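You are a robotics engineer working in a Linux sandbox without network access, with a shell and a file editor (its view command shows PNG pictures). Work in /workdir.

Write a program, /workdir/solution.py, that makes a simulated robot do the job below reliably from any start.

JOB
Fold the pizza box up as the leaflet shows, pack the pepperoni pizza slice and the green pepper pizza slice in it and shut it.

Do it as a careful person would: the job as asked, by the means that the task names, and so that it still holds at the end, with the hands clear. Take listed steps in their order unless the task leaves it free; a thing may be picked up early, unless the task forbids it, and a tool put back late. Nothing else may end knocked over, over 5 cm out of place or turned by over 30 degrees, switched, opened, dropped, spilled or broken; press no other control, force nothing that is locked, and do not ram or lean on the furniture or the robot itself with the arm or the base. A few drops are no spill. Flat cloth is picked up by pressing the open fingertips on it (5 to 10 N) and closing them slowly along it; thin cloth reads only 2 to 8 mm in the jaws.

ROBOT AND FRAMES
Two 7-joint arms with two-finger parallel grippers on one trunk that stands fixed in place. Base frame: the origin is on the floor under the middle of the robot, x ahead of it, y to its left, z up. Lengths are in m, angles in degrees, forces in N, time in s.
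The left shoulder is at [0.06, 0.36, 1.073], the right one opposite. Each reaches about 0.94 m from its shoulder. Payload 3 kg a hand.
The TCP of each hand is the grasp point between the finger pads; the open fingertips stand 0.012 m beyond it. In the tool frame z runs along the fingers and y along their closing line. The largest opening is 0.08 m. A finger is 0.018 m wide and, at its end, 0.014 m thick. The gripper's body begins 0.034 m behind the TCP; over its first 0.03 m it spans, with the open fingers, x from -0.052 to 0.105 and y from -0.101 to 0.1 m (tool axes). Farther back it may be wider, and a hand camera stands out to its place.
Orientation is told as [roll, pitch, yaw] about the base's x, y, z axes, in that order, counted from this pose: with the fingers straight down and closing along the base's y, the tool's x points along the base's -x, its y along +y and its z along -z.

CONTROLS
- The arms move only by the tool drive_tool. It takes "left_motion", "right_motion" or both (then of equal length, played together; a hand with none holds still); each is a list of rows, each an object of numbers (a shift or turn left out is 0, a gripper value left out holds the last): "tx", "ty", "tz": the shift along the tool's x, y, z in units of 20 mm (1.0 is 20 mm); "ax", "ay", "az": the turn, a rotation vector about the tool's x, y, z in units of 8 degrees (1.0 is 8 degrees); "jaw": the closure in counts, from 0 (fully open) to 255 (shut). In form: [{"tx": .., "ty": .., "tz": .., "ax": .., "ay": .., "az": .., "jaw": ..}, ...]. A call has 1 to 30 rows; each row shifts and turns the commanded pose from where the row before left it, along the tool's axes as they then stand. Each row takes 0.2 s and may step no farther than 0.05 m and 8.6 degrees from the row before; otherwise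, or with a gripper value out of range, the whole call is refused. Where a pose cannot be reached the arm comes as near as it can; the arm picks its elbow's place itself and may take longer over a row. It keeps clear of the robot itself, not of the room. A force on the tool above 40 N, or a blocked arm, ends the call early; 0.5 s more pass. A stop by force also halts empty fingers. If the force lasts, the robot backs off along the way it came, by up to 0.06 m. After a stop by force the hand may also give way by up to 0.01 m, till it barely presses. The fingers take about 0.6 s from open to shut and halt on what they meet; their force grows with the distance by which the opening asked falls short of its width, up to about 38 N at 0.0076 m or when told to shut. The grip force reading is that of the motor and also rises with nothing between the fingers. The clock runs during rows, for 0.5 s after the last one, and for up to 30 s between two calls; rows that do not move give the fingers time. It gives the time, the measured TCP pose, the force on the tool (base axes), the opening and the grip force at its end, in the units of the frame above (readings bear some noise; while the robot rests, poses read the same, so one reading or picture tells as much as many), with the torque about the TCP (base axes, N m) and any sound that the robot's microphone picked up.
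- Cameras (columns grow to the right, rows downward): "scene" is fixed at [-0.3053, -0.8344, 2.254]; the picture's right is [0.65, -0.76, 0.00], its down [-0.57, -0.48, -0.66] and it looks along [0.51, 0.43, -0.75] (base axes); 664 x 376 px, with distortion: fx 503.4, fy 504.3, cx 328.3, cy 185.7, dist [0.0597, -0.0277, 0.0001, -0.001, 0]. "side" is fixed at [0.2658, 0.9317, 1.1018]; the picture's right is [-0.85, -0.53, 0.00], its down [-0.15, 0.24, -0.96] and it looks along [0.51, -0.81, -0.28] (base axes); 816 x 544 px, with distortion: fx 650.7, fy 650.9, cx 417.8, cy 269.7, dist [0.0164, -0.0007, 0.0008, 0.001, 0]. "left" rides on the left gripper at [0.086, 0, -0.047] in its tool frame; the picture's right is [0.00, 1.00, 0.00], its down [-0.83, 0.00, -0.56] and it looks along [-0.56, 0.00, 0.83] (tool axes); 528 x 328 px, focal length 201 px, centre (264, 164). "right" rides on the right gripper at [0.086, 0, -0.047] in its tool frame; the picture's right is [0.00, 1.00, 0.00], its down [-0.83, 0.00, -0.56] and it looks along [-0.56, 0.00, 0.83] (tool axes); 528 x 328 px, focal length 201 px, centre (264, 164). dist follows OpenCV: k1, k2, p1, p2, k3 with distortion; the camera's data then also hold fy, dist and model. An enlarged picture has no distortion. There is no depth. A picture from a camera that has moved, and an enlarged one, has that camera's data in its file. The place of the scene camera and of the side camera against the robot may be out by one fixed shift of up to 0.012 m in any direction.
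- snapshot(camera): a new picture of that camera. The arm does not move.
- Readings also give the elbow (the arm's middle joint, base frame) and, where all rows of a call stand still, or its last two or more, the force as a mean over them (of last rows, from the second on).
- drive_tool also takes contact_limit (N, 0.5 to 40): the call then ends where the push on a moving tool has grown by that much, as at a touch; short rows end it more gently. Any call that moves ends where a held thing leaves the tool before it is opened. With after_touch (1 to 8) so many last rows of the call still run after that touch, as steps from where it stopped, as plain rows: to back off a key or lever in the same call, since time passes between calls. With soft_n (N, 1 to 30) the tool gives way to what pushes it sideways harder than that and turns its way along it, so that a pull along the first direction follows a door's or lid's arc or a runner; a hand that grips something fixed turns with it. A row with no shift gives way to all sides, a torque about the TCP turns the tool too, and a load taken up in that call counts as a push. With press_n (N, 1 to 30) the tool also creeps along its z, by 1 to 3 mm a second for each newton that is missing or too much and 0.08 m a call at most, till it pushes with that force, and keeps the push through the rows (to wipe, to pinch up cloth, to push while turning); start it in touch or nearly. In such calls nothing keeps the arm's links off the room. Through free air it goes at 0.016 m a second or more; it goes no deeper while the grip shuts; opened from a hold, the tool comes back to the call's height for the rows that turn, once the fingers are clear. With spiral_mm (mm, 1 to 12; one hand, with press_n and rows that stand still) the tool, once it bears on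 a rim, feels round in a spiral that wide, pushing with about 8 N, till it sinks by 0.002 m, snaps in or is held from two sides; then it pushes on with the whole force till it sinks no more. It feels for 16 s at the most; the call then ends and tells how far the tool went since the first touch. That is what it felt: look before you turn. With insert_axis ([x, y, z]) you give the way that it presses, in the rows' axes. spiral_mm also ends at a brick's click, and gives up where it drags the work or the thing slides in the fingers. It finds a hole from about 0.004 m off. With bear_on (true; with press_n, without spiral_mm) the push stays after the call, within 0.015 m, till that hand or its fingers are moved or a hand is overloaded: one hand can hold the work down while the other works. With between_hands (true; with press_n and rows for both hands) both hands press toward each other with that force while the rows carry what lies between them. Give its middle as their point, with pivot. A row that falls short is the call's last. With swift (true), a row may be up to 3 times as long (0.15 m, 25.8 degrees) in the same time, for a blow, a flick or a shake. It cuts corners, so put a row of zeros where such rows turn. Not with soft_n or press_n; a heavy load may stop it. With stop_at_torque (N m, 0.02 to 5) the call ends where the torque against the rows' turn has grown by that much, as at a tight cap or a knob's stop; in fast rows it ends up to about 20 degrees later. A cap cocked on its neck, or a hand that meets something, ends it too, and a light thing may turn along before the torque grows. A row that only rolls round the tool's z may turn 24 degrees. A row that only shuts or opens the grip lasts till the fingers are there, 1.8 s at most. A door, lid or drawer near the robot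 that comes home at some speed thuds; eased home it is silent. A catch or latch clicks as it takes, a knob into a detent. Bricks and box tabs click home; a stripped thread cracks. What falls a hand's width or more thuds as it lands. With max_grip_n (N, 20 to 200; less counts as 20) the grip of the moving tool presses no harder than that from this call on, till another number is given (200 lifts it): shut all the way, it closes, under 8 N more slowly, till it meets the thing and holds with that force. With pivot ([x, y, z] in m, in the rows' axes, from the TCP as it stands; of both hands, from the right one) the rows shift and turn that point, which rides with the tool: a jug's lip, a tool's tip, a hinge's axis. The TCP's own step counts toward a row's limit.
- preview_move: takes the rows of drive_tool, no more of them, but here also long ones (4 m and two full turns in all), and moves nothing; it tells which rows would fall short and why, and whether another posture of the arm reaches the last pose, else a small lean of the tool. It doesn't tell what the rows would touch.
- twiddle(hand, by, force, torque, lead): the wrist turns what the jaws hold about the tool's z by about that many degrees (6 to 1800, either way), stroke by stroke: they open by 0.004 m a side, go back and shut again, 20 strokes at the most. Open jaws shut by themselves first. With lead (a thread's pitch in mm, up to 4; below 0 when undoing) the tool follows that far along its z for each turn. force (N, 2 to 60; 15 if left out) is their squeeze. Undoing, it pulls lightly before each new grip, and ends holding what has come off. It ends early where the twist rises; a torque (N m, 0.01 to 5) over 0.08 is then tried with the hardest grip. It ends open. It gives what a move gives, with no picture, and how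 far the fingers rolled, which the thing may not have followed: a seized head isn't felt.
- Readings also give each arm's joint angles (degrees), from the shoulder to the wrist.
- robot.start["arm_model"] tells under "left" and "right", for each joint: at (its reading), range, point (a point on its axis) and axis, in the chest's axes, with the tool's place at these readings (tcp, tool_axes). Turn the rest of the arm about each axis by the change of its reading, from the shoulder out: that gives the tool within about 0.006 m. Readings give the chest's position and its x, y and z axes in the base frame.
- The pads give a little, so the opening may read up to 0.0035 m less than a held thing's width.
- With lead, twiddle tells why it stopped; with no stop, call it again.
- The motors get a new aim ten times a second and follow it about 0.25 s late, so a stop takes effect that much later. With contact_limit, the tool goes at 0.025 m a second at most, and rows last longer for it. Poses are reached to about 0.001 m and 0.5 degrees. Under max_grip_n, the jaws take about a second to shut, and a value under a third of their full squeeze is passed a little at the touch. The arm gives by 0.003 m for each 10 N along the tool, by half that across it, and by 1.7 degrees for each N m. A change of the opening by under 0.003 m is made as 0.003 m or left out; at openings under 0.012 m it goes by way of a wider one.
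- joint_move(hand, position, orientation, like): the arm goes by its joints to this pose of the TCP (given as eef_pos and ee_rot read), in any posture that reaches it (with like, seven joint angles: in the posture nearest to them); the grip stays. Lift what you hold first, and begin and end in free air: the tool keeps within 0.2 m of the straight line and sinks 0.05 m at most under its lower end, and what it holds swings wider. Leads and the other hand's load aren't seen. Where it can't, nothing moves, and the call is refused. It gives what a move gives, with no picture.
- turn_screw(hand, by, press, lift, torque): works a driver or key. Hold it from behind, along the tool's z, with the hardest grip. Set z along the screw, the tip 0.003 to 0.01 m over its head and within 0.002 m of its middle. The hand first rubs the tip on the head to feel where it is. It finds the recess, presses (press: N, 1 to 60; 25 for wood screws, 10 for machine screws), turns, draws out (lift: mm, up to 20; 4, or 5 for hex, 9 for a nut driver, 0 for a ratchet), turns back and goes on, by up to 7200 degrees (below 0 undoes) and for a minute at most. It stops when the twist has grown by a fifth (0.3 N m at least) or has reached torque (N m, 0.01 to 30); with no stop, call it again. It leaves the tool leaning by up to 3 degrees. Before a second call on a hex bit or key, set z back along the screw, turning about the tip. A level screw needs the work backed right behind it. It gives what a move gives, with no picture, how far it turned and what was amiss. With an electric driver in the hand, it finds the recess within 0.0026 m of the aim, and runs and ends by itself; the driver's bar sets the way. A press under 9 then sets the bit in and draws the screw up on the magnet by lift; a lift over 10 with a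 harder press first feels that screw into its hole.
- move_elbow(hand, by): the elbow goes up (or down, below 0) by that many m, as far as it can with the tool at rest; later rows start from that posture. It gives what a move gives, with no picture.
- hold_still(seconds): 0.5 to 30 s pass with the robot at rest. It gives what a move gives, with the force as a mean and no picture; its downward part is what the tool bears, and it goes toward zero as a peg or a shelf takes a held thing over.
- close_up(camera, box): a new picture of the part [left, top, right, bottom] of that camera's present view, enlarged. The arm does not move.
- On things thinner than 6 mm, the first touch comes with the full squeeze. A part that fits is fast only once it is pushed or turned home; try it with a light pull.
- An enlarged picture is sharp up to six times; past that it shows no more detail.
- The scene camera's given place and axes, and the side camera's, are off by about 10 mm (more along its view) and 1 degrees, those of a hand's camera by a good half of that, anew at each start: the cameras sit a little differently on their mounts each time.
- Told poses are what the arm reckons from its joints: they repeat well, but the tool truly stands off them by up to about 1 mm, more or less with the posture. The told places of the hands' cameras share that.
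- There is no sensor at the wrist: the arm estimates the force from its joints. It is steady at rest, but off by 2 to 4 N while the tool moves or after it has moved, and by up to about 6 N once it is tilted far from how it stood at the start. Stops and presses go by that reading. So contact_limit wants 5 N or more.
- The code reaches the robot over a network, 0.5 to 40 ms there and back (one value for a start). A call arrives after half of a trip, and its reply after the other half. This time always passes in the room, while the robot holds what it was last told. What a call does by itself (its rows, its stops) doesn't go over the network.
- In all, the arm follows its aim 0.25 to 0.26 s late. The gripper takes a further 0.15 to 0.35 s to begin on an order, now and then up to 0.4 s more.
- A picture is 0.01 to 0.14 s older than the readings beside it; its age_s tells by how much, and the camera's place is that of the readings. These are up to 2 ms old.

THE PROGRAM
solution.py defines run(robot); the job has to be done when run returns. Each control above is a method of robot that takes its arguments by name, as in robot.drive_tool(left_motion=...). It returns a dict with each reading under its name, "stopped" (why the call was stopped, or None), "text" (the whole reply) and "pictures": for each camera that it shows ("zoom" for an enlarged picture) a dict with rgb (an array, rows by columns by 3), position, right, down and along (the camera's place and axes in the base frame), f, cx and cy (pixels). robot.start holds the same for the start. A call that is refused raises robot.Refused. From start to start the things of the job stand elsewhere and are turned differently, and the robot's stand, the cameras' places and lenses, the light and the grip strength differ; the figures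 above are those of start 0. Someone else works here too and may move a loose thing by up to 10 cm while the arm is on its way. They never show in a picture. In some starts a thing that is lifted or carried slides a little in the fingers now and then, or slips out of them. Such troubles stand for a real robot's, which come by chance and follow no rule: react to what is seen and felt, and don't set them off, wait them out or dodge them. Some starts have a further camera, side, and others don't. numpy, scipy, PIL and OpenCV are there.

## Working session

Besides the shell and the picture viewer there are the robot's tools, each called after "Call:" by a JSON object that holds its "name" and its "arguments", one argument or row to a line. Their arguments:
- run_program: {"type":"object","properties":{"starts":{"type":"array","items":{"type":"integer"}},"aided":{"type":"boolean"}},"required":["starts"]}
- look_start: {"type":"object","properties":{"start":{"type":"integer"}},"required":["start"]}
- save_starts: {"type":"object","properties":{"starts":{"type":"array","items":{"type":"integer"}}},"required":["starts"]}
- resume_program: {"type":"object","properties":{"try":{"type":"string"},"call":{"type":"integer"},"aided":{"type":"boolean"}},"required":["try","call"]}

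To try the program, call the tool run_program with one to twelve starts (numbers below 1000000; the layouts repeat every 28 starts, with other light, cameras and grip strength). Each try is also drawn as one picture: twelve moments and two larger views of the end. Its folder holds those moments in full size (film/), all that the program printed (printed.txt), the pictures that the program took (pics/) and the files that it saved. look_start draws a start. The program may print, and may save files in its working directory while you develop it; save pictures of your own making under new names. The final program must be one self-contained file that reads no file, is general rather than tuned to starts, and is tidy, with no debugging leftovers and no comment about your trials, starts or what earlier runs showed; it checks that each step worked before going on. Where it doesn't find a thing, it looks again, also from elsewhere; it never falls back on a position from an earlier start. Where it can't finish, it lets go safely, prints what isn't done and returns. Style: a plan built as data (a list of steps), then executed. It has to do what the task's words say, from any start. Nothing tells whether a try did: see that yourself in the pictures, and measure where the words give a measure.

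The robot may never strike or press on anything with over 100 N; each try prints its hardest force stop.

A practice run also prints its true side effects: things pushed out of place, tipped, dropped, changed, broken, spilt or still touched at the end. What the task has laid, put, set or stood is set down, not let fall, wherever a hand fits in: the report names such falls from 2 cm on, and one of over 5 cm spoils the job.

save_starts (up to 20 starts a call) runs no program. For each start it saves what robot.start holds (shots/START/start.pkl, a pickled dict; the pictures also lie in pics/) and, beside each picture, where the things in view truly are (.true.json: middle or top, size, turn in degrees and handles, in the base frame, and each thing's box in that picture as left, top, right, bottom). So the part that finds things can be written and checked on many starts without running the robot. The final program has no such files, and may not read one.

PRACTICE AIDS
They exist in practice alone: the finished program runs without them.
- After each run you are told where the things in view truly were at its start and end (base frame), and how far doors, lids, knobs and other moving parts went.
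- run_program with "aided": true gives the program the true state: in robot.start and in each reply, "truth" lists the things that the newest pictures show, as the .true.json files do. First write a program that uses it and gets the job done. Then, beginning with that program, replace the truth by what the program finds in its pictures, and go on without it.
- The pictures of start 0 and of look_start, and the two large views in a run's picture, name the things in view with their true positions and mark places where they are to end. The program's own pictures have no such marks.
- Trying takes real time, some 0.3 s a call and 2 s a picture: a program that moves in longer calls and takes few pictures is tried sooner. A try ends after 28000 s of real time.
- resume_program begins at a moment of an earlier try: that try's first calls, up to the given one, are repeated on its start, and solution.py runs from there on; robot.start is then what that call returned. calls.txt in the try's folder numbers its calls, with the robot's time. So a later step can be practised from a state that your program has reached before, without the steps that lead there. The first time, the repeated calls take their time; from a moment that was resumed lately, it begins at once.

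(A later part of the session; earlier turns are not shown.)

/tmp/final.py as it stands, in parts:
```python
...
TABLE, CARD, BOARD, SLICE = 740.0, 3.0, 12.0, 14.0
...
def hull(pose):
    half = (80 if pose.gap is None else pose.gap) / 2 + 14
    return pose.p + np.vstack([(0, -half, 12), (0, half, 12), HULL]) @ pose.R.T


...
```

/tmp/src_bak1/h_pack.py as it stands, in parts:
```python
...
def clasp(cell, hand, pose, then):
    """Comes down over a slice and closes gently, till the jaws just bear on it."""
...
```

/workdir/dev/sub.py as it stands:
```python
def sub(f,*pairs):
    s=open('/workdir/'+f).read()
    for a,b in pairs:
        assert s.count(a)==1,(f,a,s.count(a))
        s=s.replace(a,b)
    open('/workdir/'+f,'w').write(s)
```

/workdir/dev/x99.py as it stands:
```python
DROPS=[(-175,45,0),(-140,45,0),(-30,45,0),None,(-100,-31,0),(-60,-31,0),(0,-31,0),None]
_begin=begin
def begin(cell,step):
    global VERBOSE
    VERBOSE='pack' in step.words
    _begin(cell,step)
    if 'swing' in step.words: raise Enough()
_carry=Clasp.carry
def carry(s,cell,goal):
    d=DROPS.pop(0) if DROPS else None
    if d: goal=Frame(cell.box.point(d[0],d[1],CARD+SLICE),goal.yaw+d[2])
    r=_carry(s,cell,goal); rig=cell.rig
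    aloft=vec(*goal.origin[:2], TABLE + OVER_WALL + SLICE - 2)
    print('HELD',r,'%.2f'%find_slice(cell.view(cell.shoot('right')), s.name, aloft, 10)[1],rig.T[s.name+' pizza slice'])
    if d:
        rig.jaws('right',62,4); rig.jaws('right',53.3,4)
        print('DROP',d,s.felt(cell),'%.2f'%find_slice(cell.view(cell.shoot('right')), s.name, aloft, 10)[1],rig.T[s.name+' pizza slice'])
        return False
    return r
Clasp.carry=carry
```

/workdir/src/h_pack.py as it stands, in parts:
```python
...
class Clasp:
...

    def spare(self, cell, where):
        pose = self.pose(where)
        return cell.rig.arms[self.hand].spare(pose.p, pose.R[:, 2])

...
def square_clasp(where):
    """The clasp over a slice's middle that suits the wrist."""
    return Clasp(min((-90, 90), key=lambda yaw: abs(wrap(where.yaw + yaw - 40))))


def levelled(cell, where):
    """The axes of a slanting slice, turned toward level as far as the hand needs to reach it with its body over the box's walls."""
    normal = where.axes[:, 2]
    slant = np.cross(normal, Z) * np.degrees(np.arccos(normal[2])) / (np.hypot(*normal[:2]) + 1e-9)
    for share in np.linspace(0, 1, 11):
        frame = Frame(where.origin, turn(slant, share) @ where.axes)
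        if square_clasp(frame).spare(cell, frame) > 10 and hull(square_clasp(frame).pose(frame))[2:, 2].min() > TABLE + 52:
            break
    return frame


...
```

```bash
cd /workdir && ls runs | tail -5 && grep -v '^ *$' runs/117_start1018/printed.txt | tail -70 | cut -c1-220 && cat src/a_base.py
```

```text
114_start3008
114_start3009
115_start1018
116_start1018
117_start1018
import copy
import re
from collections import Counter, namedtuple
from functools import partial

import cv2
import numpy as np
from scipy.optimize import least_squares
from scipy.spatial.transform import Rotation

# Lengths are in millimetres and angles in degrees, except in calls to the robot.
HANDS = ("left", "right")
U, V, Z = np.eye(3)
DOWN = np.diag([-1.0, 1.0, -1.0])
CRAMPED, STRETCHED = 240.0, 719.0
PATIENCE = 10


class Trouble(Exception):
    """A step could not be done."""


class Stopped(Trouble):
    """The robot ended a move early."""


def vec(*xyz):
    return np.array(xyz, float)


def turn(axis, angle):
    return cv2.Rodrigues(np.asarray(axis, float) * np.radians(angle))[0]


def cos(angle):
    return np.cos(np.radians(angle))


def sin(angle):
    return np.sin(np.radians(angle))


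def wrap(angle):
    return (angle + 180.0) % 360.0 - 180.0


class Pose:
    """A place and orientation of the TCP, and the opening of the jaws (None keeps it)."""

    def __init__(self, p, R, gap=None):
        self.p, self.R, self.gap = np.array(p, float), R, gap

    def shifted(self, by, gap=None):
        return Pose(self.p + by, self.R, self.gap if gap is None else gap)

    def back(self, by, gap=None):
        return self.shifted(-by * self.R[:, 2], gap)

    def towards(self, other, step, angle):
        """Poses in even steps along the straight way to another pose."""
        rv = Rotation.from_matrix(self.R.T @ other.R).as_rotvec()
        n = int(np.ceil(max(np.linalg.norm(other.p - self.p) / step, np.degrees(np.linalg.norm(rv)) / angle, 1)))
        return [Pose(self.p + (other.p - self.p) * k / n, self.R @ Rotation.from_rotvec(rv * k / n).as_matrix(), other.gap)
                for k in range(1, n + 1)]


class Arm:
    """Kinematics of one arm, used to choose postures with the elbow up and out."""

    def __init__(self, model, chest, chest_axes, outward):
        A = np.array(chest_axes, float).T
        self.at = np.array(model["at"], float)
        self.range = np.array(model["range"], float)
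        self.points = 1000 * (np.array(model["point"]) @ A.T + chest)
        self.axes = np.array(model["axis"]) @ A.T
        self.axes /= np.linalg.norm(self.axes, axis=1)[:, None]
        self.tcp = 1000 * (A @ model["tcp"] + chest)
        self.tool = Rotation.from_matrix(A @ np.array(model["tool_axes"]).T).as_matrix()
        self.outward = outward

    def forward(self, q):
        """The joints' points and axes, and the tool's place and orientation."""
        turns = Rotation.from_rotvec(self.axes * np.radians(q - self.at)[:, None]).as_matrix()
        R, t, points, axes = np.eye(3), np.zeros(3), [], []
        for step, point, axis in zip(turns, self.points, self.axes):
            points.append(R @ point + t)
            axes.append(R @ axis)
            R, t = R @ step, t + R @ (point - step @ point)
        return np.array(points), np.array(axes), R @ self.tcp + t, R @ self.tool

    def compliance(self, q):
        """How far the tool gives, in millimetres for each newton."""
        points, axes, p, R = self.forward(np.array(q, float))
        J = np.cross(axes, (p - points) / 1000).T
        return J @ np.diag([0.45, 0.45, 0.58, 0.58, 1.0, 1.0, 1.0]) @ J.T + 0.2 * np.eye(3) + 0.12 * np.outer(R[:, 2], R[:, 2])

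    def span(self, p, along):
        """How far the wrist is from the shoulder with the TCP at these places and the fingers in this direction."""
        wrist = p - 207 * along - self.points[1]
        lengthwise = (wrist * along).sum(axis=-1)
        return np.hypot(np.linalg.norm(wrist - lengthwise[..., None] * along, axis=-1) - 88, lengthwise)

    def spare(self, p, along):
        """How much farther the arm could stretch."""
        return STRETCHED - self.span(p, along)

    def posture(self, pose, swivel=15.0, near=None, margin=4.0):
        """Joint angles for a pose (next to given ones, if any), and by how much they miss it."""
        def misfit(q):
            points, _, p, R = self.forward(q)
            reach, upper = points[4] - points[0], points[3] - points[0]
            side = np.cross(Z, reach) * self.outward
            side /= np.linalg.norm(side)
            up = np.cross(reach, side) * self.outward / np.linalg.norm(reach)
            swing = np.degrees(np.arctan2(upper @ side, upper @ up))
            twist = np.degrees(Rotation.from_matrix(R @ pose.R.T).as_rotvec())
            return np.r_[p - pose.p, 2 * twist, 0.02 * (swing - swivel), 0.002 * q[[0, 2, 4]]]

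        low, high = self.range[:, 0] + margin, self.range[:, 1] - margin
        best = None
        for guess in [vec(0, 15, 0, 110, 0, 55, roll) for roll in (-45, -150, 60)] if near is None else [near]:
            fit = least_squares(misfit, np.clip(guess, low + 0.1, high - 0.1), bounds=(low, high), x_scale=30.0, max_nfev=60)
            if best is None or fit.cost < best.cost:
                best = fit
            if best.cost < 0.1:
                break
        return best.x, np.linalg.norm(best.fun[:6])


class Rig:
    """The two arms: keeps what they were told and what they last read."""

    def __init__(self, robot):
        self.robot = robot
        self.read = robot.start
        chest, axes = np.array(self.read["chest position"]), self.read["chest axes"]
        self.arms = {h: Arm(self.read["arm_model"][h], chest, axes, 1 if h == "left" else -1) for h in HANDS}
        self.aim = {h: self.pose(h) for h in HANDS}
        self.clicks, self.patience = 0, PATIENCE

    def call(self, name, **args):
        reply = getattr(self.robot, name)(**args)
        self.clicks += sum(line.count("click") for line in reply["text"].splitlines() if "heard" in line)
        if "left_eef_pos" in reply:
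            self.read = reply
        return reply

    def pose(self, hand):
        R = Rotation.from_euler("xyz", self.read[hand + "_ee_rot"], degrees=True).as_matrix() @ DOWN
        return Pose(1000 * np.array(self.read[hand + "_eef_pos"]), R)

    def force(self, hand):
        return np.array(self.read[hand + "_wrist_force"], float)

    def squeeze(self, hand):
        return self.read[hand + "_grip_force"]

    def gap(self, hand):
        return 1000 * self.read[hand + "_grip_width"]

    def give(self, hand, push):
        """How far beyond a thing the aim has to lie for the tool to push it with this force."""
        return self.arms[hand].compliance(self.read[hand + "_joint angles"]) @ push

    def rows(self, hand, poses):
        last, rows = self.aim[hand], []
        for pose in poses:
            shift = last.R.T @ (pose.p - last.p) / 20
            twist = np.degrees(Rotation.from_matrix(last.R.T @ pose.R).as_rotvec()) / 8
            row = {k: round(float(x), 5) for k, x in zip(("tx", "ty", "tz", "ax", "ay", "az"), (*shift, *twist))}
            if pose.gap is not None:
                row["jaw"] = float(np.clip(255 * (1 - pose.gap / 80), 0, 255))
            rows.append(row)
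            last = pose
        return rows

    def line(self, hand, poses, step=40.0, angle=8.0):
        """The rows' poses from the hand's present aim through the given poses."""
        out = [self.aim[hand]]
        for pose in poses:
            out += out[-1].towards(pose, step, angle)
        return out[1:]

    def play(self, paths, carrying=False):
        """Plays one path of poses for each given hand. Card that springs out of the jaws ends it only if it is being carried."""
        n = max(map(len, paths.values()))
        paths = {h: path + [path[-1]] * (n - len(path)) for h, path in paths.items()}
        parts = {h: path[:30] for h, path in paths.items()}
        reply = self.call("drive_tool", **{h + "_motion": self.rows(h, part) for h, part in parts.items()})
        self.aim.update({h: part[-1] for h, part in parts.items()})
        if "held thing" in (reply["stopped"] or "") and self.patience > 0 and not carrying:
            row = min(int(re.search(r"row (\d+)", reply["stopped"]).group(1)), n - 1)
            rest = {h: paths[h][row:] if h in paths else [self.aim[h].shifted(0)] for h in HANDS}
            self.aim, self.patience = {h: self.pose(h) for h in HANDS}, self.patience - 1
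            self.play({h: self.line(h, path[:1], 10, 4) for h, path in rest.items()})
            return self.play({h: rest[h] for h in paths})
        self.confirm(reply, paths)
        if n > 30:
            self.play({h: path[30:] for h, path in paths.items()}, carrying)

    def confirm(self, reply, hands):
        if reply["stopped"]:
            self.aim = {h: self.pose(h) for h in HANDS}
            raise Stopped(reply["stopped"])
        if "out of reach" in reply["text"]:
            self.aim.update({h: self.pose(h) for h in hands})
            raise Trouble("a pose was out of reach")

    def move(self, hand, *poses, step=40.0, angle=8.0, carrying=False):
        self.play({hand: self.line(hand, poses, step, angle)}, carrying)

    def shift(self, hand, by, gap=None, step=40.0):
        self.move(hand, self.aim[hand].shifted(by, gap), step=step)

    def jaws(self, hand, gap, rows=3):
        self.play({hand: [self.aim[hand].shifted(0, gap)] * rows})

    def wait(self, seconds):
        self.call("hold_still", seconds=seconds)

    def postures(self, hand, poses, swivel=15.0, margin=4.0):
        """Joint angles for poses that follow each other, with the elbow up and out, and the worst miss."""
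        best = ([], np.inf)
        for order in (-1, 1):
            angles, misses = [None], []
            for pose in poses[::order]:
                q, miss = self.arms[hand].posture(pose, swivel, angles[-1], margin)
                angles.append(q)
                misses.append(miss)
            best = min(best, (angles[1:][::order], max(misses)), key=lambda each: each[1])
            if best[1] < 1:
                break
        return best

    def swing(self, hand, pose, q):
        """Goes by the joints to a pose in a given posture."""
        angles = Rotation.from_matrix(pose.R @ DOWN).as_euler("xyz", degrees=True)
        reply = self.call("joint_move", hand=hand, position=(pose.p / 1000).tolist(), orientation=angles.tolist(), like=q.tolist())
        self.aim[hand] = Pose(pose.p, pose.R)
        self.confirm(reply, [hand])

    def settle(self, hand, pose):
        """Moves the aim so that the hand's reading comes to a pose. Gives the pose's correction as a function."""
        now, aim = self.pose(hand), self.aim[hand]
        offset, twist = aim.p - now.p, aim.R @ now.R.T

        def corrected(other):
            return Pose(other.p + offset, twist @ other.R, other.gap)

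        self.move(hand, corrected(pose), step=3.0)
        return corrected

    def touch(self, hand, pose):
        """Lowers the hand onto what it should meet at a pose. Gives how much higher it met it."""
        self.move(hand, pose.shifted(10 * Z), step=20)
        self.play({hand: self.line(hand, [pose.shifted(2 * Z)], 4) + pose.shifted(2 * Z).towards(pose.shifted(self.give(hand, -6 * Z) - Z), 1.2, 8)})
        return self.pose(hand).p[2] - pose.p[2]


class Frame:
    """A set of axes u, v, z. On the box, u runs across it, v toward its lid and z up from the table."""

    def __init__(self, origin, axes):
        self.origin = np.array(origin, float)
        self.axes = axes if np.ndim(axes) else turn(Z, axes)
        self.yaw = np.degrees(np.arctan2(self.axes[1, 0], self.axes[0, 0]))

    def point(self, *at):
        return self.origin + self.axes @ vec(*at)

    def way(self, *along):
        return self.axes @ vec(*along)

    def local(self, p):
        return (np.asarray(p) - self.origin) @ self.axes

    def turned(self, about, axis, angle):
        """These axes, turned about a line through one of their points."""
        R = turn(axis, angle)
        return Frame(self.point(*(about - R @ about)), self.axes @ R)

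    def nudged(self, by):
        """These axes, shifted along themselves and turned by a rotation vector."""
        return Frame(self.point(*by[:3]), self.axes @ turn(by[3:], 1.0))

    def pose(self, at, R, spot=(0, 0, 12), gap=None):
        """The pose that brings a spot of the tool to a point, with the orientation R in these axes."""
        return Pose(self.point(*(vec(*at) - R @ vec(*spot))), self.axes @ R, gap)


def tool(along, camera):
    """The orientation with the fingers along one direction and the camera toward another."""
    z = vec(*along) / np.linalg.norm(along)
    y = np.cross(z, camera)
    y /= np.linalg.norm(y)
    return np.c_[np.cross(y, z), y, z]


def grip(yaw, *leans):
    """Fingers down, turned about z and then leant about further axes. At yaw 0 the jaws close along v."""
    R = turn(Z, yaw) @ DOWN
    for axis, angle in leans:
        R = turn(axis, angle) @ R
    return R


def lowest(R, gap):
    """The middle of the fingertips' lowest corner, edge or face, in tool axes."""
    corners = np.array([(x, y, 12) for x in (-9, 9) for y in (-gap / 2 - 14, gap / 2 + 14)], float)
    height = corners @ R[2]
    return corners[height < height.min() + 0.05].mean(axis=0)


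def between(keys, step):
    """Rows of numbers from key to key, changing by no more than a step."""
    keys = np.array(keys, float)
    return [a + (b - a) * k for a, b in zip(keys, keys[1:]) for k in np.linspace(0, 1, int(np.max(np.abs(b - a) / step)) + 2)[1:]]


def stepped(make, keys):
    """A path through keys along which the opening changes in steps that the jaws can follow."""
    path = []
    for a, b in zip(np.array(keys, float), np.array(keys[1:], float)):
        first, last = make(*a), make(*b)
        n = max(1, round(abs(first.gap - last.gap) / 4), int(np.linalg.norm(first.p - last.p) / 12))
        for k in range(1, n + 1):
            path += [make(*(a + (b - a) * (k - lag) / n)).shifted(0, make(*(a + (b - a) * k / n)).gap) for lag in (0.7, 0.3, 0)]
    return path
```

```bash
cd /workdir && ls runs | sort -n | tail -5; ls runs/117_start1018 | head -20; tail -50 runs/117_start1018/printed.txt | cut -c1-220; wc runs/117_start1018/*.txt
```

```text
114_start3008
114_start3009
115_start1018
116_start1018
117_start1018
calls.txt
film
film.png
log.txt
pics
printed.txt
shot426.pkl
shot430.pkl
shot439.pkl
shot444.pkl
shot448.pkl
shot451.pkl
shot454.pkl
shot458.pkl
shot487.pkl
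shot492.pkl
shot496.pkl
shot500.pkl
shot510.pkl
shot515.pkl
  669  2676 15211 runs/117_start1018/calls.txt
  116  1624  9547 runs/117_start1018/log.txt
    0     0     0 runs/117_start1018/printed.txt
  785  4300 24758 total
```

```bash
cd /workdir && tail -60 runs/117_start1018/log.txt | cut -c1-220
```

```text
FALLEN 0.69 0.72 [-284.  -251.7   25.5] [-0.2 -1. ]
SLICE green pepper [ 859.6 -206.7  766. ] -97.50000000000001 0.69 err [-1.3 -0.5  5.   0.5]
FETCH {'yaw': np.float64(-90.0), 'along': np.float64(-25.0), 'lean': np.float64(10.0), 'tilt': 0, 'name': None, 'rest': None} 41.13539099154514 [ 806.3 -207.8  766. ] 37.94748403201345
FALLEN 0.65 0.71 [-283.7 -250.9   24.3] [ 2.5 -1.2]
SLICE green pepper [ 857.2 -206.4  766. ] -97.50000000000001 0.65 err [-1.2 -3.   5.   0.5]
  561 clasp 0.7 0.4 r [-281.8 -225.1   15.5] e [-0.   0.2  0. ] F [ 1. -1. -0.] w 53.2 0 
  563 down r [-286.6 -174.8   18. ] e [-0.2  0.1  0.4] F [-0. -1. -2.] w 53.2 1 
FALLEN 0.69 0.72 [-287.6 -203.3   24.8] [ 0.1 -0.7]
SLICE green pepper [ 810.4 -207.2  766. ] -97.50000000000001 0.69 err [-1.7 -0.8  5.  -0.5]
FALLEN 0.65 0.69 [-287.5 -204.    24.1] [ 0.1 -0.2]
SLICE green pepper [ 811.4 -207.3  766. ] -97.50000000000001 0.65 err [-1.7  0.2  5.  -0.5]
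  580 clasp 0.7 0.6 r [-287.2 -205.4   13.7] e [-0.   0.2  0.2] F [ 0. -1. -2.] w 53.2 1 
  581 over 2.4 r [-101.   -30.1   77.5] e [-1.   0.9 -0.5] F [ 1. -0. -4.] w 53.9 2 
HELD True 0.51 {'name': 'green pepper pizza slice', 'centre': [0.65, -0.012, 0.824], 'size': [0.054, 0.13, 0.018], 'yaw': -4.0, 'tilt': 0, 'foot_top_z': [0.815, 0.833], 'n': 582}
DROP (-100, -31, 0) False 0.09 {'name': 'green pepper pizza slice', 'centre': [0.649, -0.04, 0.78], 'size': [0.054, 0.13, 0.018], 'yaw': -4.0, 'tilt': 29, 'foot_top_z': [0.74, 0.819], 'n': 587}
The green pepper slice slipped from the jaws.
STATE 587 pack the other slice
FALLEN 0.25 0.27 [-337.9 -143.4   54.2] [ 24.2 -25.2]
SLICE green pepper [ 752.9 -262.6  754. ] 97.50000000000001 0.25 err [ 119.1 -214.8  -26.   101.5]
FALLEN 0.31 0.34 [-358.9 -123.9  111.6] [25.  44.8]
SLICE green pepper [ 732.  -277.4  754. ] 117.0 0.31 err [  99.4 -231.   -26.   121. ]
FALLEN 0.51 0.73 [-132.   -29.5   43.5] [ 3.5 30. ]
SLICE green pepper [647.  -40.6 783.5] -5.553130757063196 0.73 err [-2.  -0.7  3.5 -1.6]
FALLEN 0.41 0.74 [-132.7  -30.1   42.6] [-1.  29.9]
SLICE green pepper [647.5 -41.3 782.6] -3.490213327930656 0.74 err [-1.4 -1.4  2.6  0.5]
FALLEN 0.20 0.71 [-131.3  -29.7   42.3] [ 0.4 29.5]
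SLICE green pepper [647.2 -39.8 782.3] -4.487139609117182 0.71 err [-1.8  0.   2.3 -0.5]
  610 clasp 0.7 0.9 r [-128.   -30.2   30.7] e [-0.1 -0.2  0.6] F [ 1.  0. -0.] w 53.0 1 
  611 over 1.7 r [-59.8 -30.7  78.6] e [0.2 0.4 0.6] F [ 1.  0. -1.] w 53.9 2 
HELD True 0.26 {'name': 'green pepper pizza slice', 'centre': [0.654, 0.03, 0.826], 'size': [0.054, 0.13, 0.018], 'yaw': -4.0, 'tilt': 11, 'foot_top_z': [0.804, 0.848], 'n': 612}
DROP (-60, -31, 0) False 0.12 {'name': 'green pepper pizza slice', 'centre': [0.654, 0.037, 0.781], 'size': [0.054, 0.13, 0.018], 'yaw': -4.0, 'tilt': 27, 'foot_top_z': [0.743, 0.819], 'n': 617}
The green pepper slice slipped from the jaws.
STATE 617 pack the other slice
FALLEN 0.28 0.33 [-187.6   12.4   58. ] [-40.5  19.7]
SLICE green pepper [569.  -42.1 766. ] 127.50000000000001 0.28 err [-79.3 -84.8 -15.  131.5]
FALLEN 0.31 0.34 [-340.7  -69.4   46.2] [ -7.5 -19. ]
SLICE green pepper [811.2  27.2 754. ] -84.00000000000003 0.31 err [157.5   1.2 -27.  -80. ]
FALLEN 0.35 0.43 [ -37.9 -404.2   26.1] [18.6  0.2]
SLICE green pepper [1041.   30.  754.] 102.0 0.35 err [386.5  20.  -27.  106. ]
FALLEN 0.45 0.72 [-51.3 -29.2  43.6] [ -1.2 -27.2]
SLICE green pepper [652.1  40.  783.6] -4.408108392769919 0.72 err [-2.1  2.8  2.6 -0.4]
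FALLEN 0.29 0.70 [-51.4 -29.7  43.5] [ -0.8 -26.8]
SLICE green pepper [652.6  39.8 783.5] -3.9787365197627795 0.70 err [-1.6  2.7  2.5  0. ]
Could not pack the other slice: a pose was out of reach.
STATE 637 pack the other slice
LOOK 639 l [629.  91.  86.] moved 3.4 err [-0.8 -0.6  0.3] [123   8] bwall=35 flap=66 Lwing=58 Rwing=58 | bwall=35 Lwing=58 lid=-2 flap=66 Rwing=57
STATE 639 pack the other slice
FALLEN 0.30 0.71 [-49.4 -27.1  43.5] [ -0.8 -26.7]
SLICE green pepper [652.9  40.1 783.5] -4.027465933649658 0.71 err [-1.3  3.   2.5 -0. ]
Could not pack the other slice: a pose was out of reach.
STATE 649 pack the other slice
LOOK 651 l [629.  91.  86.] moved 0.2 err [-0.6 -0.7  0.3] [123   8] bwall=34 flap=66 Lwing=58 Rwing=58 | bwall=35 Lwing=58 lid=-2 flap=66 Rwing=57
STATE 651 pack the other slice
FALLEN 0.30 0.70 [-49.7 -26.6  43.5] [ -0.9 -26.8]
SLICE green pepper [652.4  40.  783.5] -4.027919436036872 0.70 err [-1.8  2.9  2.5 -0. ]
Could not pack the other slice: a pose was out of reach.
STATE 661 pack the other slice
LOOK 663 l [629.  91.  86.] moved 0.3 err [-0.8 -0.4  0.3] [132   8] bwall=35 flap=66 Lwing=58 Rwing=58 | bwall=35 Lwing=58 lid=-2 flap=66 Rwing=57
Not done: pack the other slice; swing the lid over with its wings inside; shut the lid with its flap inside.
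TIMES 376 104 {'drive_tool': 152, 'ndrive_tool': 135, 'joint_move': 68, 'njoint_move': 38, 'snapshot': 28, 'nsnapshot': 44, 'hold_still': 26, 'nhold_still': 32}
```

```bash
cd /workdir && python3 - <<'E'
exec(open('/workdir/dev/sub.py').read())
sub('src/h_pack.py',
('''    def spare(self, cell, where):
        pose = self.pose(where)
''','''    def spare(self, cell, where, up=0.0):
        pose = self.pose(where, up)
'''),
('''        if square_clasp(frame).spare(cell, frame) > 10 and hull(square_clasp(frame).pose(frame))[2:, 2].min() > TABLE + 52:
''','''        clasp = square_clasp(frame)
        if min(clasp.spare(cell, frame, up) for up in (0, 170)) > 15 and hull(clasp.pose(frame))[2:, 2].min() > TABLE + 52:
'''))
E
sed -i 's/^DROPS=.*/DROPS=[(-30,45,0),None,(-60,-31,0),(-20,-31,0),(0,-31,0),(25,-31,0),None]/' dev/x99.py
dev/mk.sh dev/x99.py runs/104_start1018/state420.b64; cat dev/mk.sh; cat dev/final.py; cat dev/head.txt
```

```text
#!/bin/bash
# mk.sh driver.py [statefile]
cd /workdir; { cat src/[a-y]_*.py dev/armmodel.txt
if [ -n "$2" ]; then echo "STATE='$(cat $2)'; N0=$((10#$(basename $2 .b64 | tr -d a-z))); AIDED=True"; else echo "STATE=None; N0=0; AIDED=False"; fi
cat dev/hooks.py $1; } > solution.py; python3 -m py_compile solution.py
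"""Builds solution.py from src without the development lines."""
import ast,glob,re,sys
src=''.join(open(f).read() for f in sorted(glob.glob('/workdir/src/[a-y]_*.py')))
out=[l for l in src.split('\n') if not re.match(r'\s*(for hand in HANDS: )?(note|begin)\(',l) and not re.search(r'print\("[A-Z]{4,}"',l)]
text=open('/workdir/dev/head.txt').read()+'\n'.join(out)
ast.parse(text)
open(sys.argv[1] if len(sys.argv)>1 else '/workdir/solution.py','w').write(text)
print(len(text.split('\n')),'lines; longest',max(map(len,text.split('\n'))))
"""Folds a pizza box from its flat blank, packs two slices in it and shuts it.

The job is the list PLAN at the end of this file. Each step has a test of its being done, which rests on what the hands'
cameras see of the box's outline, on the jaws' opening and on the clicks of the tabs. A step that fails is tried again
after a new look at the table. Between steps the box is slid to where the hands can reach what comes next.
"""
```

Call:
{"name": "resume_program", "arguments": {
  "try": "104_start1018",
  "call": 420,
  "aided": true
}}

```text
start 1018: the program ran to its end; ended at 1251 s after 242 calls; force stops 0; side effects: pepperoni slice broken; pepper slice was dropped, not set down; pepperoni pizza slice was let fall 5 cm into its place; green pepper pizza slice was let fall 7 cm into its place; picture: runs/118_start1018/film.png
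truly, at the start (base frame, m): pizza box middle [0.714, 0.094, 0.741], turned 1.0 degrees; pepperoni pizza slice middle [0.701, -0.192, 0.761], turned -93.0 degrees; pizza box inside top [0.714, 0.095, 0.743], turned 1.0 degrees; green pepper pizza slice middle [0.86, -0.208, 0.761], turned -98.0 degrees; pizza box left back ear middle [0.597, 0.213, 0.741], turned to 0.0 degrees (shut 90.0, open 0.0); pizza box left side middle [0.598, 0.093, 0.741], turned to 0.0 degrees (shut 90.0, open 0.0); pizza box back wall middle [0.713, 0.215, 0.741], turned to -0.0 degrees (shut 90.0, open 0.0); pizza box left lid wing middle [0.606, 0.332, 0.741], turned to 0.0 degrees (shut 90.0, open 0.0); pizza box lid middle [0.712, 0.33, 0.741], turned to 0.0 degrees (shut 90.0, open 0.0); pizza box left front ear middle [0.599, -0.03, 0.741], turned to -0.0 degrees (shut 90.0, open 0.0); pizza box front wall middle [0.715, -0.027, 0.741], turned to -0.0 degrees (shut 90.0, open 0.0); pizza box right back ear middle [0.828, 0.215, 0.741], turned to 0.0 degrees (shut 90.0, open 0.0); pizza box right side middle [0.829, 0.095, 0.741], turned to 0.0 degrees (shut 90.0, open 0.0); pizza box wall top middle [0.715, -0.054, 0.741], turned to -0.0 degrees (shut 90.0, open 0.0); pizza box inner wall middle [0.715, -0.081, 0.741], turned to 0.0 degrees (shut 90.0, open 0.0); serving board middle [0.78, -0.2, 0.746], turned -96.0 degrees
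truly, at the end (base frame, m): pizza box middle [0.63, 0.092, 0.741], turned 86.0 degrees; pepperoni pizza slice middle [0.6, 0.095, 0.748], turned -3.0 degrees; pizza box inside top [0.628, 0.092, 0.743], turned 86.0 degrees; green pepper pizza slice middle [0.658, 0.088, 0.752], turned -3.0 degrees; pizza box wall top middle [0.723, 0.085, 0.79], turned to 78.4 degrees (shut 90.0, open 0.0); pizza box left side middle [0.623, 0.0, 0.766], turned to 89.5 degrees (shut 90.0, open 0.0); pizza box right side middle [0.637, 0.183, 0.766], turned to 89.9 degrees (shut 90.0, open 0.0); pizza box inner wall middle [0.719, 0.085, 0.767], turned to 100.6 degrees (shut 90.0, open 0.0); pizza box left back ear middle [0.53, 0.034, 0.766], turned to 84.7 degrees (shut 90.0, open 0.0); pizza box right back ear middle [0.539, 0.163, 0.766], turned to 85.3 degrees (shut 90.0, open 0.0); pizza box front wall middle [0.726, 0.085, 0.766], turned to 89.5 degrees (shut 90.0, open 0.0); pizza box back wall middle [0.514, 0.1, 0.755], turned to 34.8 degrees (shut 90.0, open 0.0); pizza box left front ear middle [0.719, 0.022, 0.766], turned to 89.6 degrees (shut 90.0, open 0.0); pizza box lid middle [0.418, 0.107, 0.819], turned to -1.7 degrees (shut 90.0, open 0.0); pizza box left lid wing middle [0.416, 0.01, 0.834], turned to 57.5 degrees (shut 90.0, open 0.0); pizza box right lid wing middle [0.431, 0.204, 0.834], turned to 57.4 degrees (shut 90.0, open 0.0)
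truly, parts that move: pizza box left back ear turns from 90 (shut) to 0 (open) degrees: 0 at the start, 0 to 85.1 on the way, 84.7 at the end; pizza box left side turns from 90 (shut) to 0 (open) degrees: 0 at the start, 0 to 89.7 on the way, 89.5 at the end; pizza box back wall turns from 90 (shut) to 0 (open) degrees: -0 at the start, -0 to 35 on the way, 34.8 at the end; pizza box left lid wing turns from 90 (shut) to 0 (open) degrees: 0 at the start, 0 to 57.5 on the way, 57.5 at the end; pizza box lid turns from 90 (shut) to 0 (open) degrees: 0 at the start, -1.7 to 0 on the way, -1.7 at the end; pizza box left front ear turns from 90 (shut) to 0 (open) degrees: -0 at the start, -0 to 89.6 on the way, 89.6 at the end; pizza box front wall turns from 90 (shut) to 0 (open) degrees: -0 at the start, -0 to 89.5 on the way, 89.5 at the end; pizza box right back ear turns from 90 (shut) to 0 (open) degrees: 0 at the start, 0 to 85.4 on the way, 85.3 at the end
```

```bash
cd /workdir && grep -v '^FALLEN' runs/118_start1018/log.txt | cut -c1-220
```

```text
STATE 420 pack one slice
SLICE pepperoni [ 700.9 -191.1  766. ] -93.00000000000001 0.85 err [-0.9 -0.1  5.   0. ]
SLICE pepperoni [ 700.9 -191.1  766. ] -93.00000000000001 0.82 err [-0.9 -0.1  5.   0. ]
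  437 clasp 0.7 2.9 r [-277.1  -91.1   14.1] e [ 0.5 -0.2  1. ] F [ 1.  1. -0.] w 53.9 3 
  438 over 2.5 r [-29.9  44.9  78.3] e [ 0.1 -0.1  0.3] F [-1.  1. -2.] w 53.9 2 
HELD True 0.50 {'name': 'pepperoni pizza slice', 'centre': [0.583, 0.064, 0.826], 'size': [0.054, 0.13, 0.018], 'yaw': -4.0, 'tilt': 1, 'foot_top_z': [0.815, 0.836], 'n': 439}
DROP (-30, 45, 0) False 0.17 {'name': 'pepperoni pizza slice', 'centre': [0.582, 0.066, 0.775], 'size': [0.054, 0.13, 0.018], 'yaw': -4.0, 'tilt': 21, 'foot_top_z': [0.743, 0.807], 'n': 444}
The pepperoni slice slipped from the jaws.
STATE 444 pack one slice
SLICE pepperoni [ 733.8 -216.9  754. ] -100.50000000000003 0.33 err [ 171.2 -271.7  -21.   -96.5]
SLICE pepperoni [ 729.9 -216.7  754. ] -99.00000000000001 0.38 err [ 167.3 -271.7  -21.   -95. ]
SLICE pepperoni [580.6  68.1 781.6] -3.5028238660772293 0.84 err [-1.5  2.   6.6  0.5]
SLICE pepperoni [580.5  67.8 780.3] -3.7986965718093946 0.84 err [-1.6  1.7  5.3  0.2]
SLICE pepperoni [580.3  68.4 781.7] -3.3968229382439867 0.82 err [-1.8  2.3  6.7  0.6]
  467 clasp 0.7 0.4 r [-30.8  47.2  31.3] e [ 0.4 -0.   0.4] F [-1. -1.  0.] w 53.0 0 
  472 clasp 0.7 0.6 r [-30.8  47.2  31.3] e [ 0.4 -0.   0.4] F [-1. -0.  0.] w 53.2 1 
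  473 over 2.0 r [-0.3 44.8 78. ] e [-0.3 -0.2  0. ] F [ 0.  1. -1.] w 53.9 2 
HELD True 0.65 {'name': 'pepperoni pizza slice', 'centre': [0.585, 0.097, 0.818], 'size': [0.054, 0.13, 0.018], 'yaw': -3.0, 'tilt': 2, 'foot_top_z': [0.807, 0.83], 'n': 474}
  476 down r [ 0.1 44.8  9.9] e [ 0.1 -0.2  1.2] F [-1.  0.  2.] w 53.7 1 
LOOK 480 r [626.  91.  86.] moved 3.0 err [0.3 2.2 0.2] [118   0] bwall=34 flap=66 Lwing=58 Rwing=58 | bwall=35 Lwing=58 lid=-2 Rwing=58
SLICE pepperoni [582.9  99.1 757. ] -3.0000000000000004 0.84 err [-2.2  2.   5.   0. ]
PLACED [4.6 1.2 0.  0.9]
STATE 481 pack the other slice
SLICE green pepper [ 859.6 -206.7  766. ] -97.50000000000001 0.69 err [-1.3 -0.5  5.   0.5]
FETCH {'yaw': np.float64(-90.0), 'along': np.float64(-25.0), 'lean': np.float64(10.0), 'tilt': 0, 'name': None, 'rest': None} 41.13539099154514 [ 806.3 -207.7  766. ] 37.92150756616593
SLICE green pepper [ 857.2 -206.4  766. ] -97.50000000000001 0.65 err [-1.2 -3.   5.   0.5]
  496 clasp 0.7 1.1 r [-279.6 -226.    15.5] e [ 0.1 -0.3 -0.6] F [-1.  1. -0.] w 51.5 1 
  497 down r [-284.7 -175.5   17.6] e [-0.3 -0.1  0. ] F [-0. -0. -1.] w 54.6 0 
SLICE green pepper [ 829.9 -207.7  766. ] -96.00000000000001 0.69 err [-1.4  0.8  5.  -1. ]
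SLICE green pepper [ 829.8 -208.7  766. ] -96.00000000000001 0.65 err [-0.4  0.8  5.  -1. ]
  514 clasp 0.7 0.0 r [-285.3 -223.6   14.4] e [0.  0.2 0.3] F [ 1. -0. -1.] w 54.3 0 
  519 clasp 0.7 0.0 r [-285.3 -223.7   14.6] e [0.  0.1 0.5] F [ 1. -0. -1.] w 54.3 0 
  524 clasp 0.7 0.0 r [-285.4 -223.6   14.6] e [-0.1  0.2  0.5] F [ 1. -0. -1.] w 53.2 0 
  526 over 0.1 r [-60.2 -30.9  78.3] e [-0.1  0.1  0.3] F [-0. -1. -1.] w 53.2 0 
HELD False 0.14 {'name': 'green pepper pizza slice', 'centre': [0.746, -0.178, 0.761], 'size': [0.054, 0.13, 0.018], 'yaw': -55.0, 'tilt': 0, 'foot_top_z': [0.752, 0.77], 'n': 530}
DROP (-60, -31, 0) False 0.14 {'name': 'green pepper pizza slice', 'centre': [0.746, -0.178, 0.761], 'size': [0.054, 0.13, 0.018], 'yaw': -55.0, 'tilt': 0, 'foot_top_z': [0.752, 0.77], 'n': 535}
The green pepper slice slipped from the jaws.
STATE 535 pack the other slice
SLICE green pepper [ 850.5 -140.4  766. ] 117.00000000000003 0.29 err [ 29.2 107.1   5.  172. ]
SLICE green pepper [ 744.6 -176.9  766. ] -55.500000000000014 0.68 err [-1.7 -0.6  5.  -0.5]
SLICE green pepper [ 744.6 -176.9  766. ] -55.500000000000014 0.68 err [-1.7 -0.6  5.  -0.5]
SLICE green pepper [ 745.4 -176.4  766. ] -55.500000000000014 0.66 err [-1.7  0.4  5.  -0.5]
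  556 clasp 0.7 0.5 r [-258.7 -137.1   14.5] e [0.3 0.6 0.2] F [-2. -0. -1.] w 53.2 0 
  557 over 2.7 r [-19.6 -30.3  77.6] e [ 0.4  0.6 -0.4] F [-1. -2. -4.] w 53.9 3 
HELD True 0.52 {'name': 'green pepper pizza slice', 'centre': [0.656, 0.068, 0.823], 'size': [0.054, 0.13, 0.018], 'yaw': -4.0, 'tilt': 0, 'foot_top_z': [0.814, 0.833], 'n': 558}
DROP (-20, -31, 0) False 0.13 {'name': 'green pepper pizza slice', 'centre': [0.656, 0.068, 0.752], 'size': [0.054, 0.13, 0.018], 'yaw': -3.0, 'tilt': 0, 'foot_top_z': [0.743, 0.761], 'n': 563}
The green pepper slice slipped from the jaws.
STATE 563 pack the other slice
SLICE green pepper [ 689.  -211.5  766. ] 87.0 0.21 err [  47.5 -277.4   14.    90. ]
SLICE green pepper [ 687.6 -273.3  754. ] 119.99999999999999 0.32 err [  49.5 -339.2    2.   123. ]
SLICE green pepper [653.6  71.2 757. ] -4.499999999999997 0.62 err [-2.5  3.   5.  -1.5]
SLICE green pepper [654.  69. 757.] -2.9999999999999973 0.64 err [-2.   0.9  5.   0. ]
SLICE green pepper [654.2  70.5 757. ] -2.9999999999999973 0.60 err [-1.9  2.4  5.   0. ]
  586 clasp 0.7 1.5 r [-18.4 -28.7   8.6] e [ 0.7 -0.2  9.3] F [-2.  4. 15.] w 54.1 2 
  587 over 0.2 r [ -0.7 -30.4  78.6] e [-0.6  0.5  0.6] F [-0. -0. -3.] w 53.7 0 
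HELD False 0.15 {'name': 'green pepper pizza slice', 'centre': [0.656, 0.092, 0.752], 'size': [0.054, 0.13, 0.018], 'yaw': -4.0, 'tilt': 0, 'foot_top_z': [0.743, 0.761], 'n': 591}
DROP (0, -31, 0) False 0.15 {'name': 'green pepper pizza slice', 'centre': [0.656, 0.092, 0.752], 'size': [0.054, 0.13, 0.018], 'yaw': -4.0, 'tilt': 0, 'foot_top_z': [0.743, 0.761], 'n': 596}
The green pepper slice slipped from the jaws.
STATE 596 pack the other slice
SLICE green pepper [654.6  93.  757. ] -2.9999999999999973 0.71 err [-1.5  0.9  5.   1. ]
SLICE green pepper [653.7  94.1 757. ] -2.9999999999999973 0.66 err [-2.5  1.9  5.   1. ]
  611 clasp 0.7 2.2 r [  5.5 -27.6   9.4] e [ 1.2 -0.4  5.8] F [-0.  2.  8.] w 53.7 2 
  612 over 1.5 r [ 24.8 -30.2  77. ] e [-0.2  0.8 -1. ] F [-0. -0. -3.] w 53.5 2 
HELD True 0.45 {'name': 'green pepper pizza slice', 'centre': [0.659, 0.111, 0.817], 'size': [0.054, 0.13, 0.018], 'yaw': -4.0, 'tilt': 2, 'foot_top_z': [0.805, 0.828], 'n': 613}
DROP (25, -31, 0) False 0.16 {'name': 'green pepper pizza slice', 'centre': [0.659, 0.112, 0.752], 'size': [0.054, 0.13, 0.018], 'yaw': -4.0, 'tilt': 0, 'foot_top_z': [0.743, 0.761], 'n': 618}
The green pepper slice slipped from the jaws.
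STATE 618 pack the other slice
SLICE green pepper [658.3 113.2 757. ] -4.499999999999997 0.71 err [-0.8  1.1  5.  -0.5]
SLICE green pepper [657.4 114.3 757. ] -4.499999999999997 0.67 err [-1.8  2.1  5.  -0.5]
  633 clasp 0.7 2.5 r [ 25.5 -29.1   9. ] e [1.  0.5 5.5] F [-2.  2.  7.] w 51.9 2 
  634 over 0.0 r [ -0.  -30.5  78.4] e [-0.   0.5  0.4] F [ 2.  1. -0.] w 54.3 0 
HELD False 0.15 {'name': 'green pepper pizza slice', 'centre': [0.658, 0.111, 0.752], 'size': [0.054, 0.13, 0.018], 'yaw': -4.0, 'tilt': 0, 'foot_top_z': [0.743, 0.761], 'n': 638}
The green pepper slice slipped from the jaws.
STATE 638 pack the other slice
SLICE green pepper [656.2 112.3 757. ] -2.9999999999999973 0.69 err [-1.9  1.2  5.   1. ]
SLICE green pepper [655.3 113.4 757. ] -4.499999999999997 0.66 err [-2.8  2.2  5.  -0.5]
  653 clasp 0.7 1.6 r [ 24.6 -27.9   9.1] e [ 0.9 -0.5  5.3] F [-2.  1.  7.] w 53.7 2 
  654 over 0.9 r [ -0.2 -31.1  78. ] e [-0.2 -0.   0. ] F [ 1. -0. -3.] w 53.5 1 
HELD True 0.51 {'name': 'green pepper pizza slice', 'centre': [0.658, 0.087, 0.819], 'size': [0.054, 0.13, 0.018], 'yaw': -3.0, 'tilt': 1, 'foot_top_z': [0.809, 0.829], 'n': 655}
  657 down r [  0.8 -31.2  10.9] e [ 0.8 -0.2  2.2] F [1. 1. 2.] w 53.2 1 
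LOOK 661 r [628.  92.  86.] moved 1.5 err [-0.2  2.5  0.2] [159   0] bwall=35 flap=66 Lwing=58 Rwing=58 | bwall=35 Lwing=58 lid=-2 Rwing=57
SLICE green pepper [656.4  89.7 757. ] -2.9999999999999973 0.70 err [-1.7  1.6  5.   0. ]
PLACED [0. 2. 0. 1.]
STATE 662 swing the lid over with its wings inside
ENOUGH
```

View /workdir/runs/118_start1018/film.png

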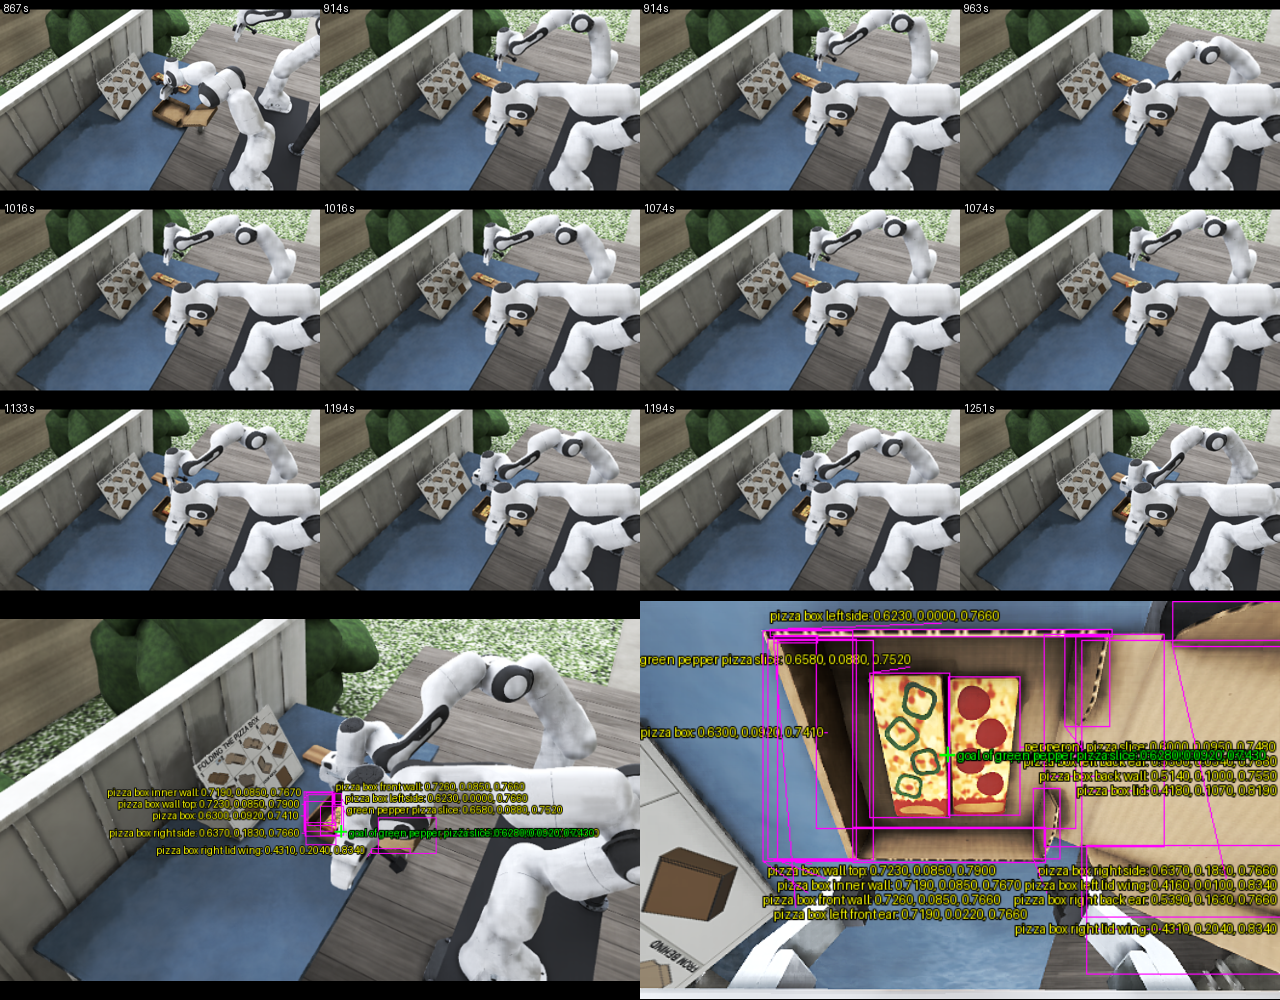

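```bash
cd /workdir && sed -i 's/^DROPS=.*/DROPS=[(0,45,0),None,(-62,-31,0),None]/' dev/x99.py && dev/mk.sh dev/x99.py runs/104_start1018/state420.b64
```

```text
(no output)
```

Call:
{"name": "resume_program", "arguments": {
  "try": "104_start1018",
  "call": 420,
  "aided": true
}}

```text
start 1018: the program ran to its end; ended at 1080 s after 133 calls; force stops 0; side effects: pepperoni slice was dropped, not set down; pepperoni pizza slice was let fall 7 cm into its place; picture: runs/119_start1018/film.png
truly, at the start (base frame, m): pizza box middle [0.714, 0.094, 0.741], turned 1.0 degrees; pepperoni pizza slice middle [0.701, -0.192, 0.761], turned -93.0 degrees; pizza box inside top [0.714, 0.095, 0.743], turned 1.0 degrees; green pepper pizza slice middle [0.86, -0.208, 0.761], turned -98.0 degrees; pizza box left back ear middle [0.597, 0.213, 0.741], turned to 0.0 degrees (shut 90.0, open 0.0); pizza box left side middle [0.598, 0.093, 0.741], turned to 0.0 degrees (shut 90.0, open 0.0); pizza box back wall middle [0.713, 0.215, 0.741], turned to -0.0 degrees (shut 90.0, open 0.0); pizza box left lid wing middle [0.606, 0.332, 0.741], turned to 0.0 degrees (shut 90.0, open 0.0); pizza box lid middle [0.712, 0.33, 0.741], turned to 0.0 degrees (shut 90.0, open 0.0); pizza box left front ear middle [0.599, -0.03, 0.741], turned to -0.0 degrees (shut 90.0, open 0.0); pizza box front wall middle [0.715, -0.027, 0.741], turned to -0.0 degrees (shut 90.0, open 0.0); pizza box right back ear middle [0.828, 0.215, 0.741], turned to 0.0 degrees (shut 90.0, open 0.0); pizza box right side middle [0.829, 0.095, 0.741], turned to 0.0 degrees (shut 90.0, open 0.0); pizza box wall top middle [0.715, -0.054, 0.741], turned to -0.0 degrees (shut 90.0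, open 0.0); pizza box inner wall middle [0.715, -0.081, 0.741], turned to 0.0 degrees (shut 90.0, open 0.0); serving board middle [0.78, -0.2, 0.746], turned -96.0 degrees
truly, at the end (base frame, m): pizza box middle [0.629, 0.091, 0.741], turned 86.0 degrees; pepperoni pizza slice middle [0.585, 0.093, 0.752], turned -5.0 degrees; pizza box inside top [0.627, 0.092, 0.743], turned 86.0 degrees; green pepper pizza slice middle [0.659, 0.088, 0.752], turned -4.0 degrees; pizza box wall top middle [0.722, 0.085, 0.79], turned to 78.4 degrees (shut 90.0, open 0.0); pizza box right side middle [0.635, 0.183, 0.766], turned to 89.9 degrees (shut 90.0, open 0.0); pizza box left side middle [0.622, 0.0, 0.766], turned to 89.7 degrees (shut 90.0, open 0.0); pizza box inner wall middle [0.718, 0.085, 0.767], turned to 100.5 degrees (shut 90.0, open 0.0); pizza box right back ear middle [0.538, 0.163, 0.765], turned to 85.4 degrees (shut 90.0, open 0.0); pizza box left back ear middle [0.529, 0.034, 0.766], turned to 85.1 degrees (shut 90.0, open 0.0); pizza box front wall middle [0.725, 0.085, 0.766], turned to 89.5 degrees (shut 90.0, open 0.0); pizza box back wall middle [0.512, 0.1, 0.755], turned to 35.0 degrees (shut 90.0, open 0.0); pizza box left front ear middle [0.717, 0.023, 0.766], turned to 89.6 degrees (shut 90.0, open 0.0); pizza box lid middle [0.417, 0.106, 0.82], turned to -1.6 degrees (shut 90.0, open 0.0); pizza box right lid wing middle [0.43, 0.203, 0.835], turned to 57.5 degrees (shut 90.0, open 0.0); pizza box left lid wing middle [0.416, 0.009, 0.835], turned to 57.5 degrees (shut 90.0, open 0.0)
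truly, parts that move: pizza box left back ear turns from 90 (shut) to 0 (open) degrees: 0 at the start, 0 to 85.1 on the way, 85.1 at the end; pizza box left side turns from 90 (shut) to 0 (open) degrees: 0 at the start, 0 to 89.7 on the way, 89.7 at the end; pizza box back wall turns from 90 (shut) to 0 (open) degrees: -0 at the start, -0 to 35 on the way, 35 at the end; pizza box left lid wing turns from 90 (shut) to 0 (open) degrees: 0 at the start, 0 to 57.5 on the way, 57.5 at the end; pizza box lid turns from 90 (shut) to 0 (open) degrees: 0 at the start, -1.6 to 0 on the way, -1.6 at the end; pizza box left front ear turns from 90 (shut) to 0 (open) degrees: -0 at the start, -0 to 89.6 on the way, 89.6 at the end; pizza box front wall turns from 90 (shut) to 0 (open) degrees: -0 at the start, -0 to 89.5 on the way, 89.5 at the end; pizza box right back ear turns from 90 (shut) to 0 (open) degrees: 0 at the start, 0 to 85.4 on the way, 85.4 at the end
```

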